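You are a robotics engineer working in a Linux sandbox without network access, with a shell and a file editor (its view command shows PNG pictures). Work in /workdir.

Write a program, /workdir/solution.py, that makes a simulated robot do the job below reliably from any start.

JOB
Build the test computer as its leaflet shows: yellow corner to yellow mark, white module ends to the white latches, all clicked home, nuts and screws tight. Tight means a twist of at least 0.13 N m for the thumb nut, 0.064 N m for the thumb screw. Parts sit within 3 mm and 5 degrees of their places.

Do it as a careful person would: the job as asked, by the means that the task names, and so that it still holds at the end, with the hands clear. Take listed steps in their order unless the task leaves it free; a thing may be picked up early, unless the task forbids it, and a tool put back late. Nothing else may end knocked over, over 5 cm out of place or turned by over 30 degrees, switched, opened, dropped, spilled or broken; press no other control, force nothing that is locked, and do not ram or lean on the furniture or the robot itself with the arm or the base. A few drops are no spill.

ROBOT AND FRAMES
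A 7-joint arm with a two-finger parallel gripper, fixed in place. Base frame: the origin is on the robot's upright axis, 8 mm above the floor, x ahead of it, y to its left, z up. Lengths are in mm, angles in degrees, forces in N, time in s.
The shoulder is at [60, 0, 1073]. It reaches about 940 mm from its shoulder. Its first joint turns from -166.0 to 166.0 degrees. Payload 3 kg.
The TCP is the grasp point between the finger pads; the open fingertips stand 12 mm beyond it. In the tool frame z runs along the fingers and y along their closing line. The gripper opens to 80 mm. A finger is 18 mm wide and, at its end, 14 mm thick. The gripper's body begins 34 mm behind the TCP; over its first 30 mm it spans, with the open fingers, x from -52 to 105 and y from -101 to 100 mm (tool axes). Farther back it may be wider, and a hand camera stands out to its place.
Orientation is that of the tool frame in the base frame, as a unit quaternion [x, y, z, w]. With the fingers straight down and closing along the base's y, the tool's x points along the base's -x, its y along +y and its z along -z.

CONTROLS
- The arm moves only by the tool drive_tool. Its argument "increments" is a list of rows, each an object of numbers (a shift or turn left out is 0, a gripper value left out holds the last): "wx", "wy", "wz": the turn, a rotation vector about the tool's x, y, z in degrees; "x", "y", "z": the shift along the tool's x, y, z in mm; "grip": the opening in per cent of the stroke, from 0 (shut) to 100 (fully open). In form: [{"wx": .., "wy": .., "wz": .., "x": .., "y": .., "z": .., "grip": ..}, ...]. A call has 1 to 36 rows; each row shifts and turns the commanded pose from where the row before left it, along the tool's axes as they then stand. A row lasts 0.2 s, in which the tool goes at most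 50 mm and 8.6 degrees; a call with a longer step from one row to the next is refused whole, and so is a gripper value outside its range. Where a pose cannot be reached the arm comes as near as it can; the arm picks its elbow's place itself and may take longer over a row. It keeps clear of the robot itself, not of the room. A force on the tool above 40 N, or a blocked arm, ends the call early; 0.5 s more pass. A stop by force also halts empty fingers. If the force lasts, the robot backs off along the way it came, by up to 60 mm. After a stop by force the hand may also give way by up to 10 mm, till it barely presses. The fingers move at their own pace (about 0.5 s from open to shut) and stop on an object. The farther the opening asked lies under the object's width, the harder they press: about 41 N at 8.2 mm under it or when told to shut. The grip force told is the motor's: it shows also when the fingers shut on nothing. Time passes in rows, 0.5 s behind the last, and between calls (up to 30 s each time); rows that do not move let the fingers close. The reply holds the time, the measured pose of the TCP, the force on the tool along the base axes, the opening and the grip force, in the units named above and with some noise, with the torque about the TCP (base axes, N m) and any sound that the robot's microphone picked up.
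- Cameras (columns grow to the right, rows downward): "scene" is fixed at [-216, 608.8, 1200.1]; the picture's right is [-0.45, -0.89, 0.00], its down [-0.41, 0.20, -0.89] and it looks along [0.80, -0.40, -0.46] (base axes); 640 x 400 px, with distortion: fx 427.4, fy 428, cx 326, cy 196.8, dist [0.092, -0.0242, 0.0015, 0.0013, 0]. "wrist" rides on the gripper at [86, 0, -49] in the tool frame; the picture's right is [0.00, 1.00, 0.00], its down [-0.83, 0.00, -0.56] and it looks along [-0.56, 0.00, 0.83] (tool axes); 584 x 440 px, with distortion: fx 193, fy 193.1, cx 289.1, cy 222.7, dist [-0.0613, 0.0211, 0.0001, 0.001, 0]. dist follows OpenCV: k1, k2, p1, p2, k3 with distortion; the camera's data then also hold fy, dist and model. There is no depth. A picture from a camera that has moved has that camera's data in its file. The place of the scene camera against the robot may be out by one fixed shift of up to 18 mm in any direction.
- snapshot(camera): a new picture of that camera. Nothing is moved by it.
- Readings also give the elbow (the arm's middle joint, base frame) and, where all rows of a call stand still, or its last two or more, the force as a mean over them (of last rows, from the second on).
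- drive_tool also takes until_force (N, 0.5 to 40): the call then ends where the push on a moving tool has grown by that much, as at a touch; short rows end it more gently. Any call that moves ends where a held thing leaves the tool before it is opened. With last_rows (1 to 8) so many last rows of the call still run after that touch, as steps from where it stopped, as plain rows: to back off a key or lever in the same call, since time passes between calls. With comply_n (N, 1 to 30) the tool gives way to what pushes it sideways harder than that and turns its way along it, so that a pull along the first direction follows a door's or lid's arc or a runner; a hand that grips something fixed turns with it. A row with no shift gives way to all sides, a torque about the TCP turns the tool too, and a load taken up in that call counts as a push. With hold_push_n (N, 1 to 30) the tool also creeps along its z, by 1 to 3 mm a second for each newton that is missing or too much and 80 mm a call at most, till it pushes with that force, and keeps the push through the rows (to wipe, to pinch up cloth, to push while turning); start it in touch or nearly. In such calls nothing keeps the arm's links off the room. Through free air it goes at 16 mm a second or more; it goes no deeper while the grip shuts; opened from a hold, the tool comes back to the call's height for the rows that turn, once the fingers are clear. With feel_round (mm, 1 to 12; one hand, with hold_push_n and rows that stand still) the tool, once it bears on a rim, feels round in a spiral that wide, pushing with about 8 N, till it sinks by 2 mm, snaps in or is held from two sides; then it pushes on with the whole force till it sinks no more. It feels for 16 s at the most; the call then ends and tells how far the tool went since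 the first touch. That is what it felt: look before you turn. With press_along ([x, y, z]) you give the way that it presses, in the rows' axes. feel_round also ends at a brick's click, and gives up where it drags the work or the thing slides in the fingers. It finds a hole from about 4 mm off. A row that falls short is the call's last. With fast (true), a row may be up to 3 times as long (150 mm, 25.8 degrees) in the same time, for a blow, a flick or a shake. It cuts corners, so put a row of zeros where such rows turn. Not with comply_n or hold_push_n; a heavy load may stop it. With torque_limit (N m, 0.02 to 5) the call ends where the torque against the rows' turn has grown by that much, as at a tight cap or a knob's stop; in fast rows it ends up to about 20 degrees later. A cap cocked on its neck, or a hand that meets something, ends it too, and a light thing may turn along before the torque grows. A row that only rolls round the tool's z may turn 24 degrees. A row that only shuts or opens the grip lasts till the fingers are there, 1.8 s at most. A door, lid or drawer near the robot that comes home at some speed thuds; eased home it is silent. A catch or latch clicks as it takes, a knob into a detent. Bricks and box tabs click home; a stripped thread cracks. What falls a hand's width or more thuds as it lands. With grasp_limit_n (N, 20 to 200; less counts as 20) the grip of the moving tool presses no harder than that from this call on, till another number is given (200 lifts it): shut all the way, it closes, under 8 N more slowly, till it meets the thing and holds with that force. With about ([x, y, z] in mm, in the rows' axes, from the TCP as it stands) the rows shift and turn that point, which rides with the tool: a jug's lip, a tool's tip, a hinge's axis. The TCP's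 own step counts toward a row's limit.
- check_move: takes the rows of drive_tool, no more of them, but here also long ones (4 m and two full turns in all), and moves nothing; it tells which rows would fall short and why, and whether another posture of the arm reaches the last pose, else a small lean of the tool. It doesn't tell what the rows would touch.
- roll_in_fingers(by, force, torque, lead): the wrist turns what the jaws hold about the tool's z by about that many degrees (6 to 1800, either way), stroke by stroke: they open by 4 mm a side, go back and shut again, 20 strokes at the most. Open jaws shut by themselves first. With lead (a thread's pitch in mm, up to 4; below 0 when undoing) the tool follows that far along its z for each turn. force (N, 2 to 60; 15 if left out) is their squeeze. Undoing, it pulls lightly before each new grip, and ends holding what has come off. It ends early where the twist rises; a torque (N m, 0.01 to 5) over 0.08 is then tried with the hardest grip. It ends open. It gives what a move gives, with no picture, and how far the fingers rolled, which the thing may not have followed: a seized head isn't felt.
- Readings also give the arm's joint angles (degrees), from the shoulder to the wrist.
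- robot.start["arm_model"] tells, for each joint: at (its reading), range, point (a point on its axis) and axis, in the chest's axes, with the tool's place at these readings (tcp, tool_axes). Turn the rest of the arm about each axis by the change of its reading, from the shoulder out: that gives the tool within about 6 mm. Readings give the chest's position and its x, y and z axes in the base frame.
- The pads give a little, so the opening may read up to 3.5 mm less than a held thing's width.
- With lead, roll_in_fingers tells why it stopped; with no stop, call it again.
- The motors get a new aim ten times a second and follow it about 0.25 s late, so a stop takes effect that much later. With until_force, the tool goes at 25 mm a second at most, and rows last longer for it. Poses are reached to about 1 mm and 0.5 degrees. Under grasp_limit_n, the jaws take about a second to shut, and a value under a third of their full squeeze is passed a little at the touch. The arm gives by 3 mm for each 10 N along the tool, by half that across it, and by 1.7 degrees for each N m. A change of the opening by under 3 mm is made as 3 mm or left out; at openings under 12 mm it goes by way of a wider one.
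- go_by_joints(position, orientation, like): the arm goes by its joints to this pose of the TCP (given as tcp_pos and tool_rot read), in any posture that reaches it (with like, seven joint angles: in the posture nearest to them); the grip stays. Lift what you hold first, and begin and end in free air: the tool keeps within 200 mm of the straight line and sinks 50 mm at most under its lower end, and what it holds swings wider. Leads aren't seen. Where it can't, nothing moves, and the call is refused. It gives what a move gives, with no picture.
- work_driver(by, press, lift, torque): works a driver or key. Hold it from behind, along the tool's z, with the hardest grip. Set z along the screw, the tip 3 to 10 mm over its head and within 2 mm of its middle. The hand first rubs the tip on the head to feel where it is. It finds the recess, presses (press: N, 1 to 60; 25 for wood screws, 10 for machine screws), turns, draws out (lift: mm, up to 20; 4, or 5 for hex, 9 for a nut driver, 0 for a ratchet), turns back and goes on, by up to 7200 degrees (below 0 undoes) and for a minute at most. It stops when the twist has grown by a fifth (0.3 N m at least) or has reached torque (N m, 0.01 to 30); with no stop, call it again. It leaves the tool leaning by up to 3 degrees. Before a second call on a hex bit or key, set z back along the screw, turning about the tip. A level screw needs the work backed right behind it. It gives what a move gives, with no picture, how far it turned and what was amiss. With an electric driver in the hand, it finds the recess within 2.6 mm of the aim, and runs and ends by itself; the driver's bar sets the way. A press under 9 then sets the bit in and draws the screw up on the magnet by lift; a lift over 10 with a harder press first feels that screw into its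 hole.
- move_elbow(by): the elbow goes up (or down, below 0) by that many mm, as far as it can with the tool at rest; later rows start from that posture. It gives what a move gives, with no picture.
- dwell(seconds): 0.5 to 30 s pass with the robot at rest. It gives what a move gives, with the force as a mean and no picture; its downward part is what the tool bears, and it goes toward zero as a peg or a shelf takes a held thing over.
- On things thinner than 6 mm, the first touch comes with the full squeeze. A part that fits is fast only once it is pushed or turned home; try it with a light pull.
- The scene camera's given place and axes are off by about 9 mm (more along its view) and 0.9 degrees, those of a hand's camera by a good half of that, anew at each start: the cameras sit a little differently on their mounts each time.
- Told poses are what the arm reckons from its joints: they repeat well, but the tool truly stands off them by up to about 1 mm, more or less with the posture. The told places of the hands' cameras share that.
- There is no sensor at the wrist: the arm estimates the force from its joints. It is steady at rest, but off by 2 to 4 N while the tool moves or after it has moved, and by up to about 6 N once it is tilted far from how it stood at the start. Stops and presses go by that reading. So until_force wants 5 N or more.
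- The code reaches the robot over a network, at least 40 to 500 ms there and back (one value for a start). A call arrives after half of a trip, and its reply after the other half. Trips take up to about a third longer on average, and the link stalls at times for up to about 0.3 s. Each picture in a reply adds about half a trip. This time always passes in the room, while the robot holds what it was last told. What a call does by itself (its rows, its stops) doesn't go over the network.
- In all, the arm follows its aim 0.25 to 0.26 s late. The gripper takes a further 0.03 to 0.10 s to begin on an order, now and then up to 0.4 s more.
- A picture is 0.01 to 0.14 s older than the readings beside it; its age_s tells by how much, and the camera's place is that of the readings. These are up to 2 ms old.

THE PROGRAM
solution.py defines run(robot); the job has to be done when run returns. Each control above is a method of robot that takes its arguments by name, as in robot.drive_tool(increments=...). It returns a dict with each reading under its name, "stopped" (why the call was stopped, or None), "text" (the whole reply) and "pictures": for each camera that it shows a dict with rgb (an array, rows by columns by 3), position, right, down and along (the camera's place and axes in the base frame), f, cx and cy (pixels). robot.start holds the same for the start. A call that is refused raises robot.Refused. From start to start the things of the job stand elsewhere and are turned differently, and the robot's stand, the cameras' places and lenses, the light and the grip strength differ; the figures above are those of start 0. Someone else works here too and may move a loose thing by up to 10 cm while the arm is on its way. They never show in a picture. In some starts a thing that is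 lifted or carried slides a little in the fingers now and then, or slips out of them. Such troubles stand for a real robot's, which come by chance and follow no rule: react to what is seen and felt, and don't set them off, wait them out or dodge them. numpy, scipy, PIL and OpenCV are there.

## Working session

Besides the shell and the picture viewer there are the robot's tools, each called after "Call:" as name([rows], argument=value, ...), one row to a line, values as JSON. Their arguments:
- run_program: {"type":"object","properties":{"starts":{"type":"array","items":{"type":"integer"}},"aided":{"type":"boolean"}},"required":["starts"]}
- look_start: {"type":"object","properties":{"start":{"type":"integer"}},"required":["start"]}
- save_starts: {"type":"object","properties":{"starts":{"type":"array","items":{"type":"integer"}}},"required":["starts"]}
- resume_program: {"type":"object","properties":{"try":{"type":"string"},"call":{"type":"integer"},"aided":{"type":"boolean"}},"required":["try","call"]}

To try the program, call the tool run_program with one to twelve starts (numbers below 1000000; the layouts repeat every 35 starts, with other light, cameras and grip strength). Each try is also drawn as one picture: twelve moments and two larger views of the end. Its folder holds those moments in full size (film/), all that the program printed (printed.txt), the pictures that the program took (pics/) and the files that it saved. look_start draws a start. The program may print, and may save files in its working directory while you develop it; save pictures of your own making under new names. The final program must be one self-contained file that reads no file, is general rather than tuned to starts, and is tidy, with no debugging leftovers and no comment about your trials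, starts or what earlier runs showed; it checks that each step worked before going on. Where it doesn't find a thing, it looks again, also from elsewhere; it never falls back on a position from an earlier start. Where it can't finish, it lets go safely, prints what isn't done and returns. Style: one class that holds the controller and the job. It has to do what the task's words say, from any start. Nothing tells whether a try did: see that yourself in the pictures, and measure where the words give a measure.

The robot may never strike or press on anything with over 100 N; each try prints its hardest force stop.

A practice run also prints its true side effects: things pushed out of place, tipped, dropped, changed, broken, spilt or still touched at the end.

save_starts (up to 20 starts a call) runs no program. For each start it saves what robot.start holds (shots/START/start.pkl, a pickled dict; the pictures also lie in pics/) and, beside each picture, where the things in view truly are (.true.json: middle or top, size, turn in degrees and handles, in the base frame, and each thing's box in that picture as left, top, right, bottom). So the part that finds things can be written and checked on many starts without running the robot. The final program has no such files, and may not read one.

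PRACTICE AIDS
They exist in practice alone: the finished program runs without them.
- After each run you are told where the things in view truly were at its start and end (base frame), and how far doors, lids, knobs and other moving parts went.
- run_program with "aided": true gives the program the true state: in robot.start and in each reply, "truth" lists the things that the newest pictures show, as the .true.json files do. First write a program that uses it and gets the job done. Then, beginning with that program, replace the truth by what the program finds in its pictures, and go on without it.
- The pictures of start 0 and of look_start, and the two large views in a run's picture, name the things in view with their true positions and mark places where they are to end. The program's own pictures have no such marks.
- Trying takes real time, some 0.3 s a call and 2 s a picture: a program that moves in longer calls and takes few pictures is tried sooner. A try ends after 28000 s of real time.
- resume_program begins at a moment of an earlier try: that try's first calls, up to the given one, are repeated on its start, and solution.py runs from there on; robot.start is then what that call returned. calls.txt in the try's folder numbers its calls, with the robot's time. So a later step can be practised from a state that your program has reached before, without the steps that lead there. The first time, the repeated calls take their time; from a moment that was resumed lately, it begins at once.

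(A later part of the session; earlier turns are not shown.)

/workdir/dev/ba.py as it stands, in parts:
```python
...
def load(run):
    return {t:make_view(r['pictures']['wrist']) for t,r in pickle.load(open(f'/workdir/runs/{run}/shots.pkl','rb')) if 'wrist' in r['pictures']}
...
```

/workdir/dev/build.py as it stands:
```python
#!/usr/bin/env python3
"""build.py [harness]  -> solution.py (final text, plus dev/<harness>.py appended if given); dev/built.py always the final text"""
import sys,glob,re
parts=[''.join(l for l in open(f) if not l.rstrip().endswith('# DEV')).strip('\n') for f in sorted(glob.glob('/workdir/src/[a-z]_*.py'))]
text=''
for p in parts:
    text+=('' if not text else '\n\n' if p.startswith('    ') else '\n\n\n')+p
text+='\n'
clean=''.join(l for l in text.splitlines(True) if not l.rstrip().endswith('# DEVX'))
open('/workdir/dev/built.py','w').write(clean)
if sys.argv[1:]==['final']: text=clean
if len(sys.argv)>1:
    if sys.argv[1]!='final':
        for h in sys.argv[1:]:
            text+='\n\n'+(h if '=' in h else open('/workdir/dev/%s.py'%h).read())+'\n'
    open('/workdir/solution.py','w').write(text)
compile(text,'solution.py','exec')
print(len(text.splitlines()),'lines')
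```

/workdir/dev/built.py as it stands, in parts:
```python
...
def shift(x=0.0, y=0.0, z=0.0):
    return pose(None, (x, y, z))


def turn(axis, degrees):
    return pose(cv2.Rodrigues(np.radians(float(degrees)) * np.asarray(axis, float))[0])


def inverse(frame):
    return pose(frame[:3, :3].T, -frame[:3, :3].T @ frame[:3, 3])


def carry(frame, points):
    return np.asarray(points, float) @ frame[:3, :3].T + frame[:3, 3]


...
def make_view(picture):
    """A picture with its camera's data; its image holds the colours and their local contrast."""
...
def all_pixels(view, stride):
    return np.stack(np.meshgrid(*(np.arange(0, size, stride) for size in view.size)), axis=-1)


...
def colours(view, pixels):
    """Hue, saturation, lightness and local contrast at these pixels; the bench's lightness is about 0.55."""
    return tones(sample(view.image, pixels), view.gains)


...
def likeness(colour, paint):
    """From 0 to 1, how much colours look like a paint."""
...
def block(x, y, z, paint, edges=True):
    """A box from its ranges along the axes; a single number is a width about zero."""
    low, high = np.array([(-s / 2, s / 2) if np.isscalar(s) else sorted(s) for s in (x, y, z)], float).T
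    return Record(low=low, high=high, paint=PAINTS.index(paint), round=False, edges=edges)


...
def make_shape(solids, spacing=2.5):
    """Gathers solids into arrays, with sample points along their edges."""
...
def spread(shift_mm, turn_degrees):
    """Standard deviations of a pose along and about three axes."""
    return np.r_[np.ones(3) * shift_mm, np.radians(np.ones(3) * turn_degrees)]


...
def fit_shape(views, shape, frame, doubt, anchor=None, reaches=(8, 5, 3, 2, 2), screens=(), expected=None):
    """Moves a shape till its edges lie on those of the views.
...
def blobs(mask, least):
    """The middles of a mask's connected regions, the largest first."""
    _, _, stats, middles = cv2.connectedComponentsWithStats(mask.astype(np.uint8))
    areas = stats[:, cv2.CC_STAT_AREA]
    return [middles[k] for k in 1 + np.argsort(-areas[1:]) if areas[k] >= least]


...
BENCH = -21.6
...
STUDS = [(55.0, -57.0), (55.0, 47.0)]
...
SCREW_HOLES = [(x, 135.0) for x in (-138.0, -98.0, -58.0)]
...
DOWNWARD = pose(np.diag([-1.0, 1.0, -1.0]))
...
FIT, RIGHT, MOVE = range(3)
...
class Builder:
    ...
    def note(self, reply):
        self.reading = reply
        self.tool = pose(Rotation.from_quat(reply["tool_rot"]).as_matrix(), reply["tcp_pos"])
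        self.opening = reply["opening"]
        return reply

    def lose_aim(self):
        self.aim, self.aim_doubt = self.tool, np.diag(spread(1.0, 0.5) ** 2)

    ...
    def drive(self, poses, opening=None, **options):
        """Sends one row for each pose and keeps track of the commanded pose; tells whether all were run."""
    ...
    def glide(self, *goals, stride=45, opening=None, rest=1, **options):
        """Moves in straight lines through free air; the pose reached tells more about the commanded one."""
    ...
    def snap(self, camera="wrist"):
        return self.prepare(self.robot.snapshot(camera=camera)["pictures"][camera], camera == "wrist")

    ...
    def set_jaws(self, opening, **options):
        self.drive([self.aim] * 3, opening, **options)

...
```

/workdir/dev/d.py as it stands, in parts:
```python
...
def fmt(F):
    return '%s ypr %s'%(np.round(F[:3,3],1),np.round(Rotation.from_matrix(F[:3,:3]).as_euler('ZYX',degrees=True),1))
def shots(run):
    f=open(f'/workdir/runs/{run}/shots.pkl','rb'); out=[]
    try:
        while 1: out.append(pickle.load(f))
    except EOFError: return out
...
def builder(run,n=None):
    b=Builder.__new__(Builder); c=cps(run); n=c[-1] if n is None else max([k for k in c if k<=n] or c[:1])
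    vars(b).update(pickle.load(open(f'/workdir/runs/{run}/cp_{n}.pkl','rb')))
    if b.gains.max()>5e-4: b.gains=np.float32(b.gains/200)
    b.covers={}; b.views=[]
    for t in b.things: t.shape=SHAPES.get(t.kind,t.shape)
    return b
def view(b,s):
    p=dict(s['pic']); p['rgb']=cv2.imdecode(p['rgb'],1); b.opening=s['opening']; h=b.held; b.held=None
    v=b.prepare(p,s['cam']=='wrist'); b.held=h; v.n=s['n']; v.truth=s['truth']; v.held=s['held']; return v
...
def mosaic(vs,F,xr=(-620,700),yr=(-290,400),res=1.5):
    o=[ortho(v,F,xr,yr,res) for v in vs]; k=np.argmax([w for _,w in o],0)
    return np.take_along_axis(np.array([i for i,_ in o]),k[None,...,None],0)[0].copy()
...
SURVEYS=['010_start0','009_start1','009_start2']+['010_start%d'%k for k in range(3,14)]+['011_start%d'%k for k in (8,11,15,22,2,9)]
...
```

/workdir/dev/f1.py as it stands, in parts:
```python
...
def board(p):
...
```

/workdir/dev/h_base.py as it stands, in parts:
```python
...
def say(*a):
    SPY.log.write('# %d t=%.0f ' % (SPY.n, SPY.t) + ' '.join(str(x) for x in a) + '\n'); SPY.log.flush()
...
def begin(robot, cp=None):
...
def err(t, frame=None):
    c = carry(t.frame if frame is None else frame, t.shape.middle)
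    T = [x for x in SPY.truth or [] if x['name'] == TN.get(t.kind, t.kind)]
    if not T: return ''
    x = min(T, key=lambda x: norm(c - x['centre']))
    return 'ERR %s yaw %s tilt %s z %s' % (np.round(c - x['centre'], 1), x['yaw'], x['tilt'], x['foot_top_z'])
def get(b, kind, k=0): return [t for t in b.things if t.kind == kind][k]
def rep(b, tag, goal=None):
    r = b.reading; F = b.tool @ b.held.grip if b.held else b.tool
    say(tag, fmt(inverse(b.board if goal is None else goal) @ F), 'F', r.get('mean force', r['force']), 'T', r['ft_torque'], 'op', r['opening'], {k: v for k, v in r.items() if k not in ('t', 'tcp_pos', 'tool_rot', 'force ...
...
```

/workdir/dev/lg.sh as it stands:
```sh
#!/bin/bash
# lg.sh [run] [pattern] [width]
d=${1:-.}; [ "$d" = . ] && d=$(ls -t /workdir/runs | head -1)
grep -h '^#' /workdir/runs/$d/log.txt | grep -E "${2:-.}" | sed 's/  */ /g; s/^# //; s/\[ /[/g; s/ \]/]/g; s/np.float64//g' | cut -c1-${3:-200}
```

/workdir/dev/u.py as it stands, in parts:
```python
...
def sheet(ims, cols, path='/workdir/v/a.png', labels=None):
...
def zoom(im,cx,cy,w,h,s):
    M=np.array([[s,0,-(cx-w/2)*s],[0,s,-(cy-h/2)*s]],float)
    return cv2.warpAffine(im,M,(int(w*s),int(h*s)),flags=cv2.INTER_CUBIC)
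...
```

Call:
resume_program(try="018_start8", call=259, aided=true)

```text
start 8: the program ran to its end; ended at 521 s after 86 calls; force stops 0; side effects: none; picture: runs/024_start8/film.png
truly, at the start (base frame, mm): processor middle [505.0, 161.0, 751.0], turned -7.0 degrees; heat sink middle [819.0, 277.0, 756.0], turned -7.0 degrees; thumb nut middle [595.0, 54.0, 744.0], turned -156.0 degrees; thumb nut middle [427.0, 190.0, 744.0], turned -8.0 degrees; cooler fan middle [695.0, 153.0, 743.0], turned -17.0 degrees; long memory module middle [591.0, 276.0, 760.0], turned -31.0 degrees; long memory module middle [613.0, 263.0, 760.0], turned -31.0 degrees; long memory module middle [635.0, 249.0, 760.0], turned -31.0 degrees; long memory module middle [657.0, 236.0, 760.0], turned -31.0 degrees; graphics card middle [271.0, 678.0, 776.0], turned -30.0 degrees; network card middle [237.0, 710.0, 776.0], turned -30.0 degrees; sound card middle [196.0, 728.0, 776.0], turned -30.0 degrees; thumb screw middle [38.0, 556.0, 742.0], turned -159.0 degrees; thumb screw middle [93.0, 590.0, 742.0], turned -67.0 degrees; thumb screw middle [256.0, 537.0, 742.0], turned 179.0 degrees; boot stick middle [622.0, 99.0, 763.0], turned -34.0 degrees
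truly, at the end (base frame, mm): heat sink middle [449.0, 361.0, 786.0], turned 146.0 degrees; thumb nut middle [595.0, 54.0, 744.0], turned -156.0 degrees; thumb nut middle [427.0, 190.0, 744.0], turned -8.0 degrees; cooler fan middle [695.0, 153.0, 743.0], turned -17.0 degrees; long memory module middle [591.0, 276.0, 760.0], turned -31.0 degrees; long memory module middle [613.0, 263.0, 760.0], turned -31.0 degrees; long memory module middle [379.0, 409.0, 779.0], turned -34.0 degrees; long memory module middle [658.0, 236.0, 760.0], turned -31.0 degrees; graphics card middle [271.0, 678.0, 776.0], turned -30.0 degrees; network card middle [237.0, 710.0, 776.0], turned -30.0 degrees; sound card middle [329.0, 528.0, 795.0], turned -34.0 degrees; thumb screw middle [368.0, 586.0, 835.0], turned 35.0 degrees; thumb screw middle [93.0, 590.0, 742.0], turned -67.0 degrees; thumb screw middle [256.0, 537.0, 742.0], turned 179.0 degrees; boot stick middle [622.0, 99.0, 763.0], turned -34.0 degrees; card holder middle [226.0, 687.0, 745.0], turned -30.0 degrees
truly, parts that move: mailer right inner wall turns from 90 (shut) to 0 (open) degrees: -0 at the start, -0 to -0 on the way, -0 at the end
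```

```bash
cd /workdir; dev/lg.sh . . 250; grep roll_in runs/$(ls -t runs | head -1)/log.txt | cut -c1-60
```

```text
268 t=309 close thumb screw 1.31 [-400.8 -85.5 -14.7] ypr [147.4 90. 90.9]
268 t=309 PLAN thumb screw 2 61 [-6.4 0. 12.5] ypr [-90. -0. -90.] -> [-414.1 -126.4 -14.7] ypr [147.7 90. -168.7]
271 t=317 hover thumb screw 1.37 [0. 0.29 0.1 0.03 -0. -0.] ERR [0.5 0.4 0.1] yaw -159.0 tilt 90 z [735.0, 749.0]
275 t=323 closed 24.1 30.9 [0.3, 0.4, 0.1]
278 t=326 in hand thumb screw 0.33 [-0.1 -0. -0.2] ypr [-0. -0. 0.] ERR [0.3 0. -0.3] yaw -155.0 tilt 90 z [796.0, 810.0]
281 t=330 in hand thumb screw 0.47 [-0. -0. 0.2] ypr [0. 0. -0.] ERR [-0.2 -0.3 -0.2] yaw 123.0 tilt 90 z [775.0, 789.0]
285 t=336 press [0. -0.4 -0.2] ypr [0. 0. -0.2] F [-0.11, -1.52, 2.49] T [0.09, -0.08, 0.04] op 24.1 {}
298 t=351 close thumb screw 1.12 [-414.2 -126.9 -14.7] ypr [104.8 90. 150.2]
298 t=351 PLAN thumb screw 0 105 [-8.8 0. 21.5] ypr [180. 70. 180.] -> [-138. 135. 64.7] ypr [-165. 0. 0.]
301 t=358 hover thumb screw 1.11 [0.01 -0.14 -0.29 0. -0. 0.] ERR [0.3 0.1 -1.] yaw -167.0 tilt 90 z [735.0, 750.0]
304 t=364 closed 12.8 31.2 [-0.2, -0.7, -0.6]
307 t=366 in hand thumb screw 0.28 [-0.1 0. -0.3] ypr [0. -0. -0.] ERR [-0.1 0.1 -0.7] yaw -170.0 tilt 90 z [795.0, 811.0]
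310 t=372 in hand thumb screw 0.33 [-0. 0. 0.1] ypr [0. 0.1 -0.] ERR [-1. 0.1 -0.7] yaw -12.0 tilt 1 z [866.0, 891.0]
310 t=372 board 0.51 [-0.25 0.36 0.51]
313 t=374 in hand thumb screw 0.16 [-0. 0. 0.] ypr [0. -0. -0.] ERR [-1.2 0.8 -0.6] yaw -12.0 tilt 1 z [834.0, 859.0]
313 t=374 board 0.48 [-0.51 0.55 0.47]
313 t=374 CHECKPOINT over screw
314 t=376 z 9 [-0.4 -0.3 9.7] ypr [-0.1 0.1 0.] F [0.14, -2.47, -1.06] T [0.05, 0.0, -0.15] op 12.8 {}
315 t=377 z 8 [0.1 0.5 8.] ypr [-0.1 0.1 0.] F [1.03, -2.03, -1.39] T [0.04, 0.02, -0.09] op 12.8 {}
316 t=378 z 7 [0.3 0.1 7.1] ypr [-0.1 0.1 0.] F [1.08, -2.47, 0.1] T [0.01, -0.05, -0.15] op 12.8 {}
317 t=379 z 6 [0.5 0.4 6.1] ypr [-0.1 0.1 0.] F [-0.45, -3.19, -0.31] T [0.09, -0.06, -0.25] op 12.5 {}
318 t=380 z 5 [0.5 0.3 5.1] ypr [-0.1 0.1 0.] F [-0.94, -3.09, 0.16] T [0.09, -0.14, -0.29] op 12.5 {}
319 t=382 z 4 [0.2 0.2 4.4] ypr [-0.1 0.1 -0.] F [0.35, -1.65, 1.23] T [0.08, -0.15, -0.29] op 12.5 {}
320 t=383 z 3 [0.2 0.2 4.4] ypr [-0.2 0. -0.] F [-0.2, -2.82, 3.61] T [0.07, -0.14, -0.28] op 12.5 {}
321 t=384 z 2 [0.2 0.3 4.4] ypr [0. 0.1 -0.] F [-0.49, -3.48, 5.98] T [0.06, -0.13, -0.27] op 12.5 {}
322 t=384 ERR [-0.7 0.1 -0.2] yaw -11.0 tilt 0 z [826.0, 851.0]
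328 t=390 ERR [-0.4 0.3 -4.5] yaw -11.0 tilt 0 z [827.0, 852.0] 756.8382346626945
329 t=391 CHECKPOINT screw on
333 t=397 at [0.4 0. 27.7] ypr [-44.8 0.2 -180.] F [0.6, -0.2, -0.7] T [0.06, 0.02, 0.04] op 24.1 {}
333 t=397 CHECKPOINT round screw
335 t=405 rolled [-0.5 0.1 27.9] ypr [-145. -0. -179.6] F [-0.47, -0.52, 0.05] T [0.11, -0.03, -0.03] op 22.0 {'fingers rolled': 100.0, 'strokes': 2}
336 t=405 ERR [0.1 -0.2 -5.] yaw -109.0 tilt 0 z [826.0, 851.0]
338 t=426 rolled [-0.2 0. 27.2] ypr [-65.5 0.1 -179.8] F [-1.32, 0.15, 0.06] T [-0.03, -0.04, -0.03] op 22.3 {'fingers rolled': 200.0, 'strokes': 3}
339 t=426 ERR [0.1 -0.2 -4.] yaw 51.0 tilt 0 z [826.0, 851.0]
341 t=455 rolled [-0.5 0.8 27.] ypr [-85.2 0.1 -180.] F [-0.32, 0.07, -1.14] T [-0.03, -0.03, 0.05] op 22.0 {'fingers rolled': 400.0, 'strokes': 4}
342 t=455 ERR [0.1 -0.2 -3.] yaw 14.0 tilt 0 z [825.0, 850.0]
344 t=521 rolled [-0.6 -0.1 25.7] ypr [154.1 0. -179.9] F [-1.28, -0.02, 0.05] T [0.03, -0.13, 0.03] op 22.0 {'fingers rolled': 1060.0, 'strokes': 7}
345 t=521 ERR [0.1 -0.2 -1.] yaw 35.0 tilt 0 z [823.0, 848.0]
335 [100] roll_in_fingers {'by': 100, 'force': 15, 'lead': 0
338 [122] roll_in_fingers {'by': 200, 'force': 15, 'lead': 0
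341 [159] roll_in_fingers {'by': 400, 'force': 15, 'lead': 0
344 [234] roll_in_fingers {'by': 1800, 'force': 15, 'lead': 
```

```bash
cd /workdir
python3 dev/build.py; cat > dev/t10.py <<'EOF'
from d import *
sh=make_shape([block((x,x+200),(0,700),(-0.5,0),'any') for x in range(-600,600,200)],8); ims=[]
for r in SURVEYS[:14]+SURVEYS[16:18]:
    b=builder(r,0); S=shots(r); vs=[view(b,s) for s in S[:21] if s['cam']=='wrist']
    vs=[v for v in vs if carry(inverse(b.board),v.eye[:3,3])[1]<-40]
    F,sc=fit_shape(vs,sh,b.board@shift(0,-195,BENCH),spread((.01,20,.01),(.001,.001,3)),anchor=b.board@shift(0,-195,BENCH),reaches=(10,6,3,2))
    print(r,len(vs),round(sc,2),fmt(inverse(b.board)@F),'shoulder',np.round(carry(inverse(b.board),b.shoulder)))
    ims.append(mosaic(vs,b.board@shift(z=BENCH),(-620,700),(-420,-60),2.2))
sheet(ims,3)
EOF
export OMP_NUM_THREADS=1 OPENBLAS_NUM_THREADS=1; cd dev; time python3 t10.py
```

```text
1605 lines
010_start0 8 0.29 [   0.  -194.7  -21.6] ypr [-0.  0.  0.] shoulder [-160. -556.  319.]
009_start1 8 0.3 [   0.  -194.7  -21.6] ypr [-0. -0. -0.] shoulder [ -32. -544.  320.]
009_start2 8 0.28 [   0.  -194.7  -21.6] ypr [-0. -0.  0.] shoulder [ -62. -479.  304.]
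010_start3 8 0.25 [   0.  -194.9  -21.6] ypr [-0. -0.  0.] shoulder [ -73. -537.  305.]
010_start4 8 0.28 [   0.  -194.9  -21.6] ypr [-0. -0.  0.] shoulder [ -92. -489.  308.]
010_start5 8 0.29 [  -0.  -194.7  -21.6] ypr [0. 0. 0.] shoulder [-130. -453.  308.]
010_start6 8 0.26 [  -0.  -194.6  -21.6] ypr [-0.  0.  0.] shoulder [-108. -469.  319.]
010_start7 8 0.29 [  -0.  -194.9  -21.6] ypr [ 0. -0.  0.] shoulder [ -14. -537.  303.]
010_start8 8 0.27 [   0.  -194.9  -21.6] ypr [0. 0. 0.] shoulder [ -63. -523.  316.]
010_start9 8 0.22 [   0.  -194.9  -21.6] ypr [0. 0. 0.] shoulder [ -66. -479.  311.]
010_start10 8 0.3 [   0.  -194.8  -21.6] ypr [-0. -0.  0.] shoulder [-106. -455.  306.]
010_start11 8 0.25 [   0.  -194.6  -21.6] ypr [0. 0. 0.] shoulder [-139. -507.  319.]
010_start12 8 0.29 [  -0.  -194.8  -21.6] ypr [ 0. -0.  0.] shoulder [   3. -569.  315.]
010_start13 8 0.29 [  -0.  -194.8  -21.6] ypr [-0.  0.  0.] shoulder [-106. -542.  315.]
011_start15 10 0.3 [   0.  -194.9  -21.6] ypr [ 0. -0.  0.] shoulder [  -6. -504.  320.]
011_start22 10 0.27 [   0.  -194.9  -21.6] ypr [0.1 0.  0. ] shoulder [ -59. -564.  312.]
real	0m9.088s
user	0m8.276s
sys	0m0.159s
```

View /workdir/v/a.png

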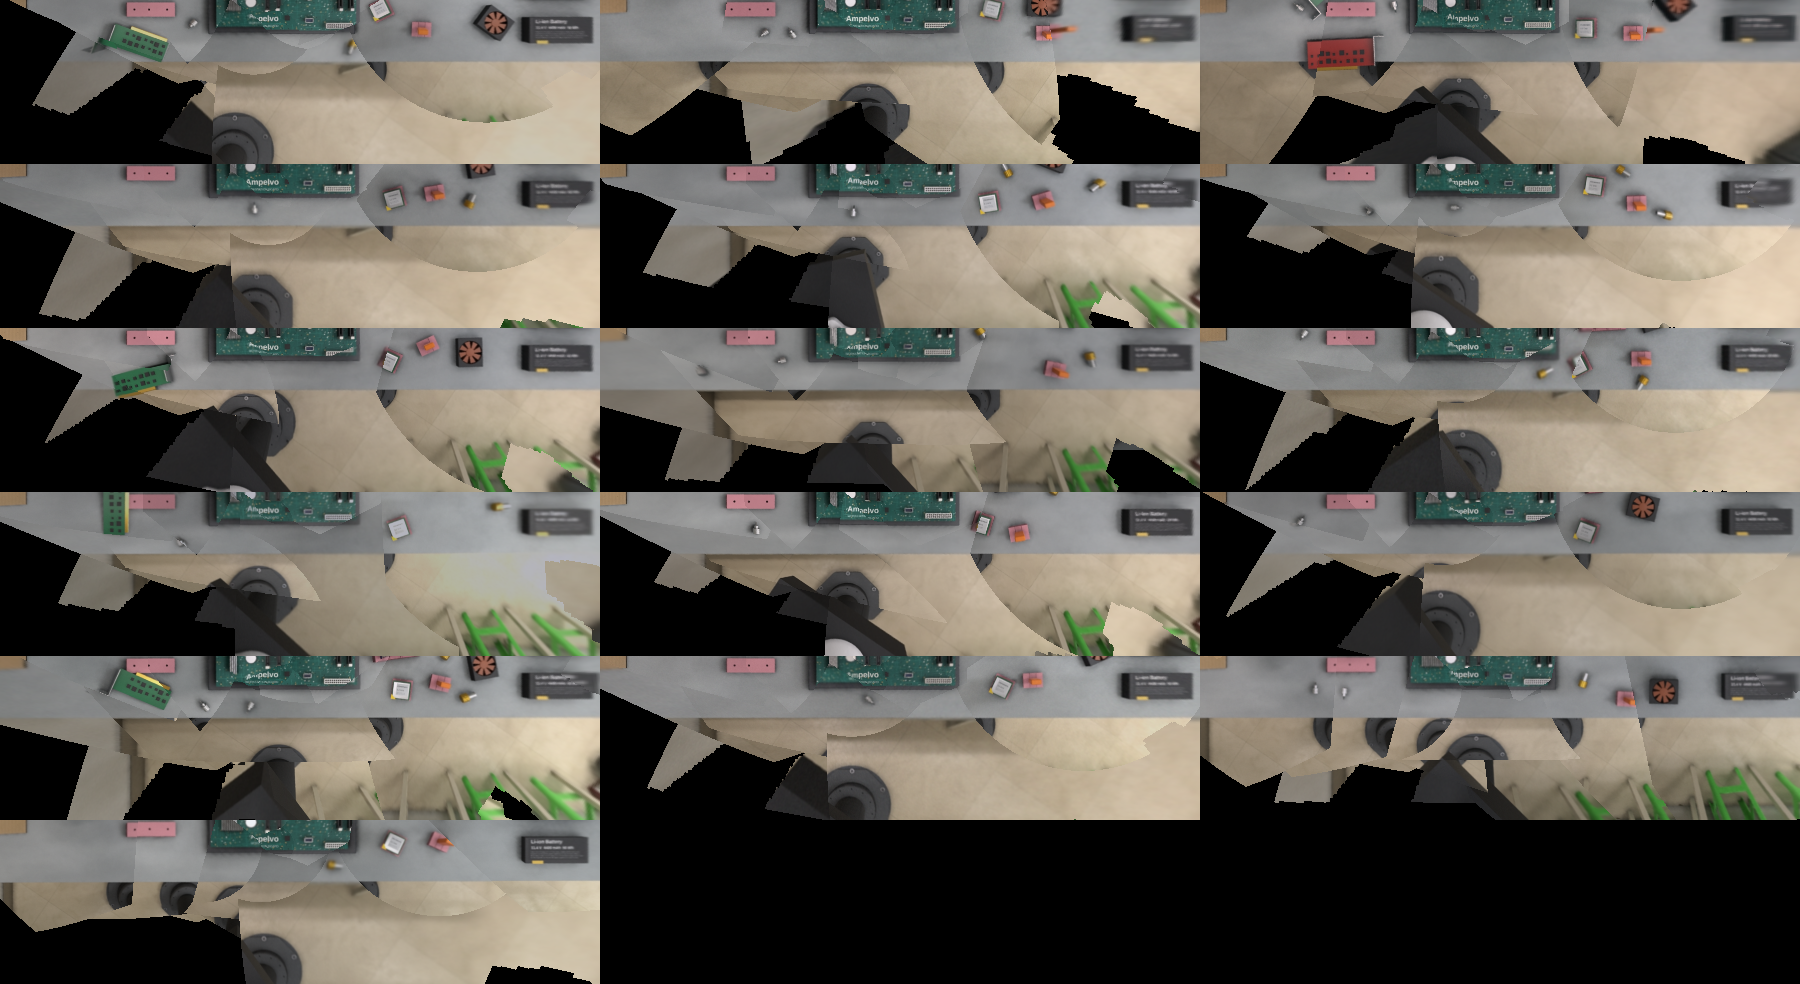

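View /workdir/runs/024_start8/film.png

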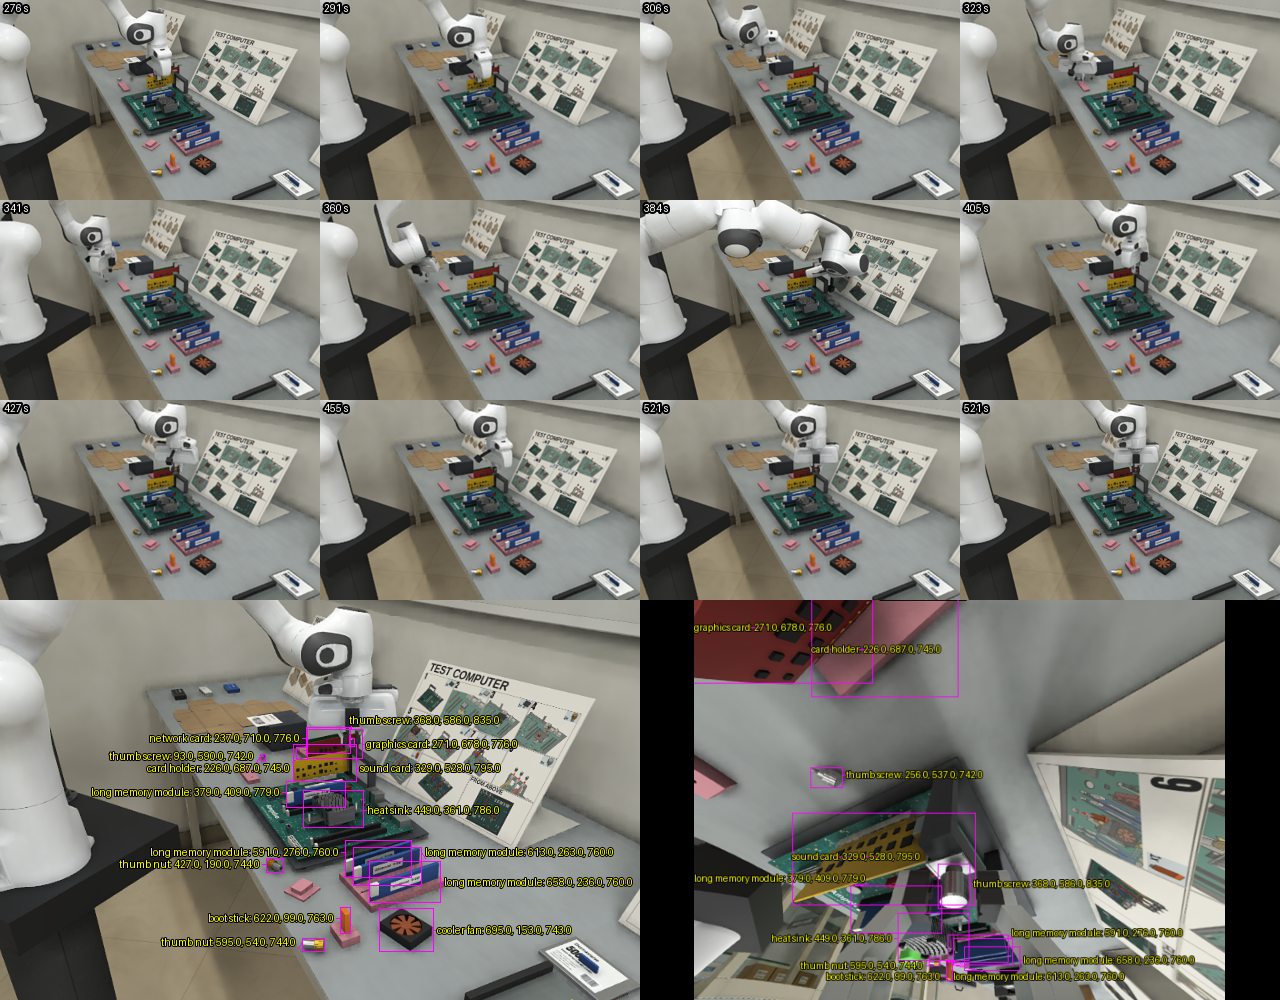

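```bash
cd /workdir/dev; cat > t11.py <<'EOF'
from d import *
import json
ims=[];lab=[]
for k in range(35):
    s=pickle.load(open(f'/workdir/shots/{k}/start.pkl','rb')); v=make_view(s['pictures']['scene'])
    m=cv2.blur(likeness(colours(v,all_pixels(v,1)),'teal'),(13,13))>0.2; B=blobs(m,100)
    c=B[0] if B else (320,200)
    ims.append(zoom(s['pictures']['scene']['rgb'],c[0],c[1]-15,220,160,1.1)); lab.append(k)
sheet(ims,7,labels=lab)
for r in SURVEYS[:14]:
    b=builder(r,0); k=int(r.split('start')[1]); s=pickle.load(open(f'/workdir/shots/{k}/start.pkl','rb')); print(k,np.round(carry(inverse(b.board),s['pictures']['scene']['position'])),round(s['pictures']['scene']['f']),end='; ')
EOF
python3 t11.py
```

```text
0 [-793. -342.  446.] 427; 1 [ 704. -557.  458.] 530; 2 [-872. -258.  421.] 513; 3 [-715. -524.  399.] 530; 4 [ 918. -286.  450.] 468; 5 [1083. -864.  407.] 530; 6 [ 861. -308.  491.] 476; 7 [-1025.  -718.   605.] 530; 8 [ 882. -388.  511.] 526; 9 [-768. -455.  450.] 482; 10 [ 687. -593.  501.] 530; 11 [ 869. -473.  488.] 526; 12 [-754. -409.  504.] 439; 13 [ 770. -631.  389.] 530; 
```

View /workdir/v/a.png

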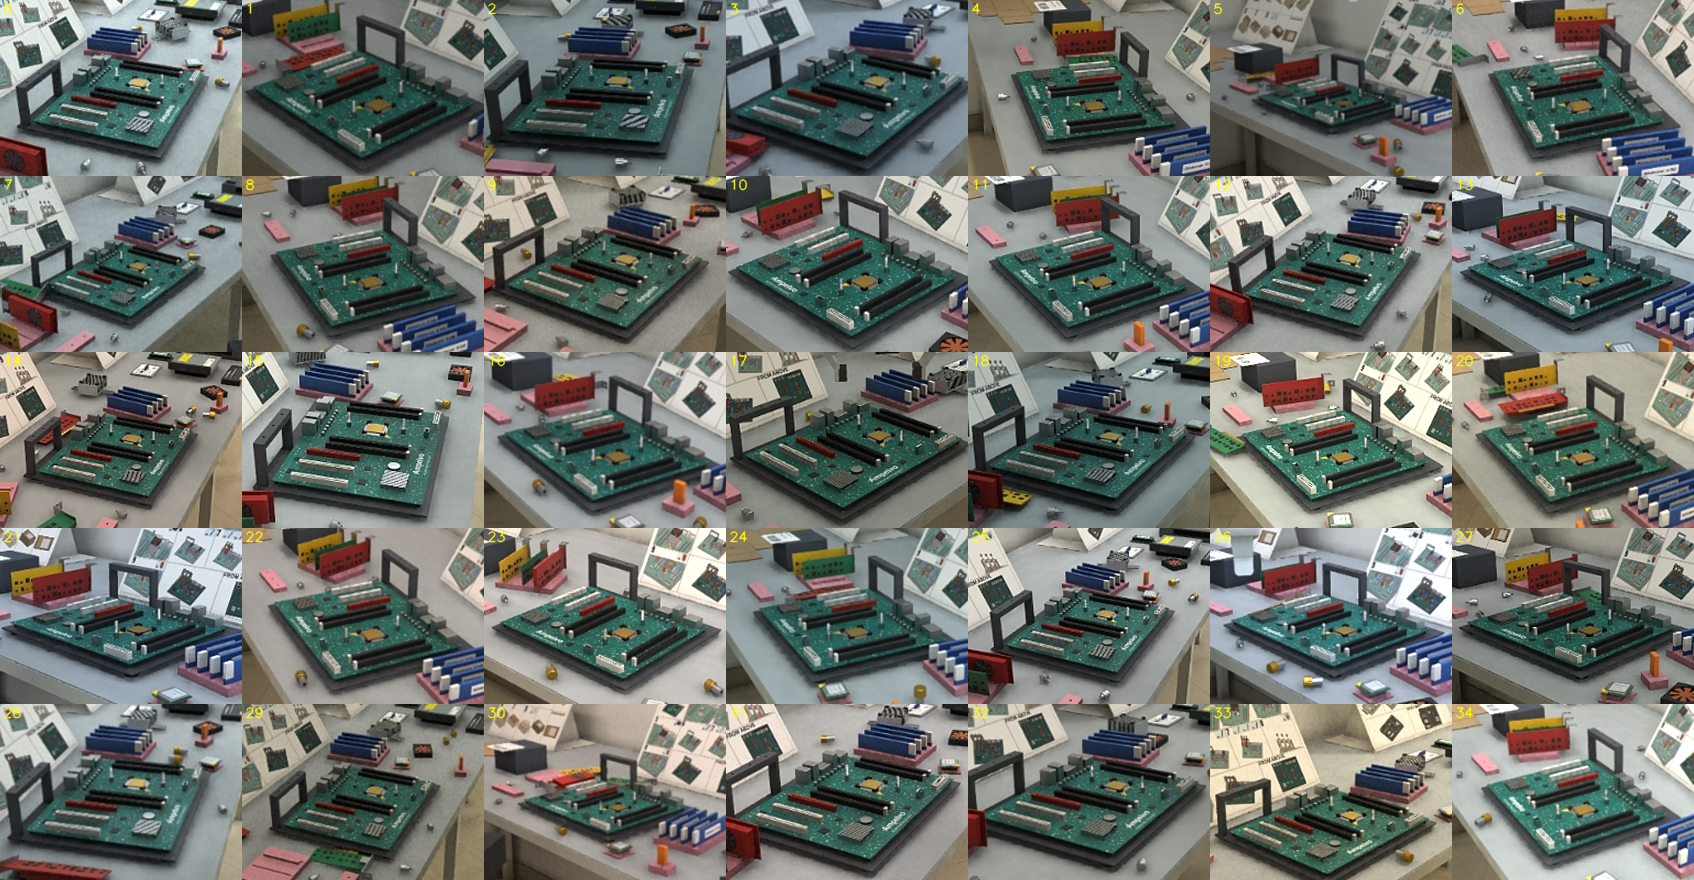

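```bash
cd /workdir; tail -1 runs/023_start8/calls.txt; tail -1 runs/024_start8/calls.txt; cat > dev/h_x4.py <<'EOF'
def run(robot):
    b = begin(robot, '020_start8/cp_277'); B = b.board; b.lose_aim()
    t = get(b, 'thumb nut'); F = B @ shift(*STUDS[0], 20.0)
    def tool(yaw, z=0): return F @ shift(-0.3, -0.2, 28 + z) @ turn(Z, yaw) @ DOWNWARD
    for tq in (0.17, 0.22, 0.28):
        b.glide(tool(90 + 28), opening=24, rest=0)
        r = b.note(b.robot.roll_in_fingers(by=56, force=15, lead=0.8, torque=tq)); rep(b, 'rolled %s' % tq, F)
        b.lose_aim(); b.snap(); say(err(t, F))
    b.glide(tool(90 + 20), opening=24); b.set_jaws(0, grasp_limit_n=200); rep(b, 'shut', F)
    for a in range(18, 0, -3):
        b.drive([tool(90 + a)] * 3); rep(b, 'a %d' % a, F)
    b.set_jaws(24); rep(b, 'open', F); b.snap(); say(err(t, F))
EOF
python3 dev/build.py h_base h_x4
```

```text
346 589.6 s snapshot
345 521.3 s snapshot
1682 lines
```

Call:
resume_program(try="023_start8", call=346, aided=true)

```text
start 8: the program ran to its end; ended at 639 s after 19 calls; force stops 0; side effects: none; picture: runs/025_start8/film.png
truly, at the start (base frame, mm): processor middle [505.0, 161.0, 751.0], turned -7.0 degrees; heat sink middle [819.0, 277.0, 756.0], turned -7.0 degrees; thumb nut middle [595.0, 54.0, 744.0], turned -156.0 degrees; thumb nut middle [427.0, 190.0, 744.0], turned -8.0 degrees; cooler fan middle [695.0, 153.0, 743.0], turned -17.0 degrees; long memory module middle [591.0, 276.0, 760.0], turned -31.0 degrees; long memory module middle [613.0, 263.0, 760.0], turned -31.0 degrees; long memory module middle [635.0, 249.0, 760.0], turned -31.0 degrees; long memory module middle [657.0, 236.0, 760.0], turned -31.0 degrees; graphics card middle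 [271.0, 678.0, 776.0], turned -30.0 degrees; network card middle [237.0, 710.0, 776.0], turned -30.0 degrees; sound card middle [196.0, 728.0, 776.0], turned -30.0 degrees; thumb screw middle [38.0, 556.0, 742.0], turned -159.0 degrees; thumb screw middle [93.0, 590.0, 742.0], turned -67.0 degrees; thumb screw middle [256.0, 537.0, 742.0], turned 179.0 degrees; boot stick middle [622.0, 99.0, 763.0], turned -34.0 degrees
truly, at the end (base frame, mm): processor middle [449.0, 362.0, 763.0], turned -34.0 degrees; heat sink middle [448.0, 360.0, 786.0], turned 146.0 degrees; thumb nut middle [595.0, 54.0, 744.0], turned -156.0 degrees; thumb nut middle [419.0, 319.0, 786.0], turned -102.0 degrees; cooler fan middle [695.0, 153.0, 743.0], turned -17.0 degrees; long memory module middle [591.0, 276.0, 760.0], turned -31.0 degrees; long memory module middle [613.0, 263.0, 760.0], turned -31.0 degrees; long memory module middle [635.0, 249.0, 760.0], turned -31.0 degrees; long memory module middle [657.0, 236.0, 760.0], turned -31.0 degrees; graphics card middle [271.0, 678.0, 776.0], turned -30.0 degrees; network card middle [237.0, 710.0, 776.0], turned -30.0 degrees; sound card middle [196.0, 728.0, 776.0], turned -30.0 degrees; thumb screw middle [38.0, 556.0, 742.0], turned -159.0 degrees; thumb screw middle [93.0, 590.0, 742.0], turned -67.0 degrees; thumb screw middle [256.0, 537.0, 742.0], turned 179.0 degrees; boot stick middle [622.0, 99.0, 763.0], turned -34.0 degrees
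```

```bash
cd /workdir; dev/lg.sh . . 300; cat > dev/h_x4.py <<'EOF'
def run(robot):
    b = begin(robot, '024_start8/cp_333'); B = b.board; b.lose_aim()
    t = get(b, 'thumb screw'); F = B @ shift(*SCREW_HOLES[0], 64.7)
    def tool(yaw, z=0): return F @ shift(z=27 + z) @ turn(Z, yaw) @ DOWNWARD
    for tq in (0.09, 0.09, 0.12, 0.16):
        b.glide(tool(135), opening=24, rest=0)
        r = b.note(b.robot.roll_in_fingers(by=900, force=15, lead=0.8, torque=tq)); rep(b, 'rolled %s' % tq, F)
        b.lose_aim(); b.snap(); say(err(t, F))
EOF
python3 dev/build.py h_base h_x4
```

```text
279 t=602 rolled 0.17 [-0.7 -0.1 27.8] ypr [-71. 0.1 -179.9] F [0.0, 0.57, -0.85] T [0.03, 0.0, 0.06] op 27.8 {'stopped': 'the twist at the wrist rose to the torque asked for', 'fingers rolled': 2.0, 'strokes': 2}
280 t=602 ERR [0.3 -0.6 5.9] yaw -88.0 tilt 0 z [771.0, 801.0]
282 t=618 rolled 0.22 [-0.5 0.1 27.8] ypr [-120.2 0.1 179.9] F [-1.68, -0.15, -0.68] T [0.07, -0.13, 0.08] op 27.0 {'fingers rolled': 56.0, 'strokes': 2}
283 t=618 ERR [0.3 -0.6 5.9] yaw -96.0 tilt 0 z [771.0, 801.0]
285 t=627 rolled 0.28 [-0.6 -0.5 28.2] ypr [-118. 0. 179.9] F [-0.13, -0.23, 0.69] T [0.05, -0.02, 0.01] op 27.8 {'fingers rolled': 56.0, 'strokes': 1}
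286 t=627 ERR [0.3 -0.6 5.9] yaw -99.0 tilt 0 z [771.0, 801.0]
288 t=631 shut [-0.6 -0.5 27.6] ypr [-70.2 -0.1 -179.9] F [-2.18, -0.08, 0.07] T [0.05, -0.04, 0.04] op 16.8 {}
289 t=632 a 18 [-0.5 -0.6 27.6] ypr [-71.8 -0.1 -180.] F [-3.41, -1.57, -0.61] T [0.1, -0.07, 0.14] op 16.5 {}
290 t=633 a 15 [-0.7 -0.4 27.6] ypr [-74.9 -0.1 -180.] F [-1.35, -0.13, -0.43] T [0.09, -0.02, 0.07] op 16.5 {}
291 t=634 a 12 [-0.7 -0.2 27.6] ypr [-77.9 -0.1 -180.] F [-0.12, 0.44, 0.12] T [0.02, -0.06, 0.17] op 16.5 {}
292 t=635 a 9 [-0.6 -0.3 27.6] ypr [-80.7 -0.2 180.] F [-1.44, 0.5, 0.71] T [-0.01, -0.09, 0.14] op 16.5 {}
293 t=636 a 6 [-0.6 -0.3 27.6] ypr [-83.8 -0.2 180.] F [-0.18, -0.1, 0.01] T [0.11, -0.02, 0.08] op 16.5 {}
294 t=638 a 3 [-0.7 -0.1 27.6] ypr [-86.7 -0.2 180.] F [1.86, -0.92, 0.84] T [0.12, 0.08, 0.07] op 16.5 {}
295 t=639 open [-0.7 -0.1 27.6] ypr [-86.7 -0.2 180.] F [1.24, -0.96, 0.85] T [0.11, 0.08, 0.0] op 23.5 {}
296 t=639 ERR [0.3 -0.6 5.9] yaw -102.0 tilt 0 z [771.0, 801.0]
1678 lines
```

Call:
resume_program(try="024_start8", call=345, aided=true)

```text
start 8: the program ran to its end; ended at 643 s after 12 calls; force stops 0; side effects: none; picture: runs/026_start8/film.png
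truly, at the start (base frame, mm): processor middle [505.0, 161.0, 751.0], turned -7.0 degrees; heat sink middle [819.0, 277.0, 756.0], turned -7.0 degrees; thumb nut middle [595.0, 54.0, 744.0], turned -156.0 degrees; thumb nut middle [427.0, 190.0, 744.0], turned -8.0 degrees; cooler fan middle [695.0, 153.0, 743.0], turned -17.0 degrees; long memory module middle [591.0, 276.0, 760.0], turned -31.0 degrees; long memory module middle [613.0, 263.0, 760.0], turned -31.0 degrees; long memory module middle [635.0, 249.0, 760.0], turned -31.0 degrees; long memory module middle [657.0, 236.0, 760.0], turned -31.0 degrees; graphics card middle [271.0, 678.0, 776.0], turned -30.0 degrees; network card middle [237.0, 710.0, 776.0], turned -30.0 degrees; sound card middle [196.0, 728.0, 776.0], turned -30.0 degrees; thumb screw middle [38.0, 556.0, 742.0], turned -159.0 degrees; thumb screw middle [93.0, 590.0, 742.0], turned -67.0 degrees; thumb screw middle [256.0, 537.0, 742.0], turned 179.0 degrees; boot stick middle [622.0, 99.0, 763.0], turned -34.0 degrees
truly, at the end (base frame, mm): heat sink middle [449.0, 361.0, 786.0], turned 146.0 degrees; thumb nut middle [595.0, 54.0, 744.0], turned -156.0 degrees; thumb nut middle [427.0, 190.0, 744.0], turned -8.0 degrees; cooler fan middle [695.0, 153.0, 743.0], turned -17.0 degrees; long memory module middle [591.0, 276.0, 760.0], turned -31.0 degrees; long memory module middle [613.0, 263.0, 760.0], turned -31.0 degrees; long memory module middle [379.0, 409.0, 779.0], turned -34.0 degrees; long memory module middle [658.0, 236.0, 760.0], turned -31.0 degrees; graphics card middle [271.0, 678.0, 776.0], turned -30.0 degrees; network card middle [237.0, 710.0, 776.0], turned -30.0 degrees; sound card middle [329.0,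 528.0, 795.0], turned -34.0 degrees; thumb screw middle [368.0, 586.0, 834.0], turned -12.0 degrees; thumb screw middle [93.0, 590.0, 742.0], turned -67.0 degrees; thumb screw middle [256.0, 537.0, 742.0], turned 179.0 degrees; boot stick middle [622.0, 99.0, 763.0], turned -34.0 degrees; card holder middle [226.0, 687.0, 745.0], turned -30.0 degrees
```

```bash
cd /workdir; dev/lg.sh . . 300
```

```text
335 t=562 rolled 0.09 [-0.1 -0.7 26.4] ypr [-22.8 -0. 179.9] F [-0.85, -1.44, -0.07] T [0.19, -0.12, -0.02] op 22.0 {'stopped': 'the twist at the wrist rose to the torque asked for', 'fingers rolled': 379.0, 'strokes': 5}
336 t=562 ERR [0.1 -0.2 -0.] yaw -12.0 tilt 0 z [822.0, 847.0]
338 t=574 rolled 0.09 [-0.5 -0.1 27.2] ypr [-52.3 0.3 179.9] F [-0.84, -0.54, -1.51] T [0.12, -0.12, -0.02] op 22.0 {'stopped': 'the twist at the wrist rose to the torque asked for', 'fingers rolled': 2.0, 'strokes': 2}
339 t=574 ERR [0.1 -0.2 -0.] yaw -12.0 tilt 0 z [822.0, 847.0]
341 t=586 rolled 0.12 [-0.2 -0.7 27.3] ypr [-56.2 -0.3 180.] F [-0.03, -0.25, -1.17] T [0.01, -0.04, -0.03] op 22.0 {'stopped': 'the twist at the wrist rose to the torque asked for', 'fingers rolled': 2.0, 'strokes': 2}
342 t=586 ERR [0.1 -0.2 -0.] yaw -12.0 tilt 0 z [822.0, 847.0]
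344 t=643 rolled 0.16 [-0.6 -0.5 27.3] ypr [-87.5 -0.1 179.9] F [0.07, -1.18, -1.41] T [0.14, -0.03, 0.04] op 21.8 {'stopped': 'the twist at the wrist rose to the torque asked for', 'fingers rolled': 366.0, 'strokes': 8}
345 t=643 ERR [0.1 -0.2 -0.] yaw -12.0 tilt 0 z [822.0, 847.0]
```

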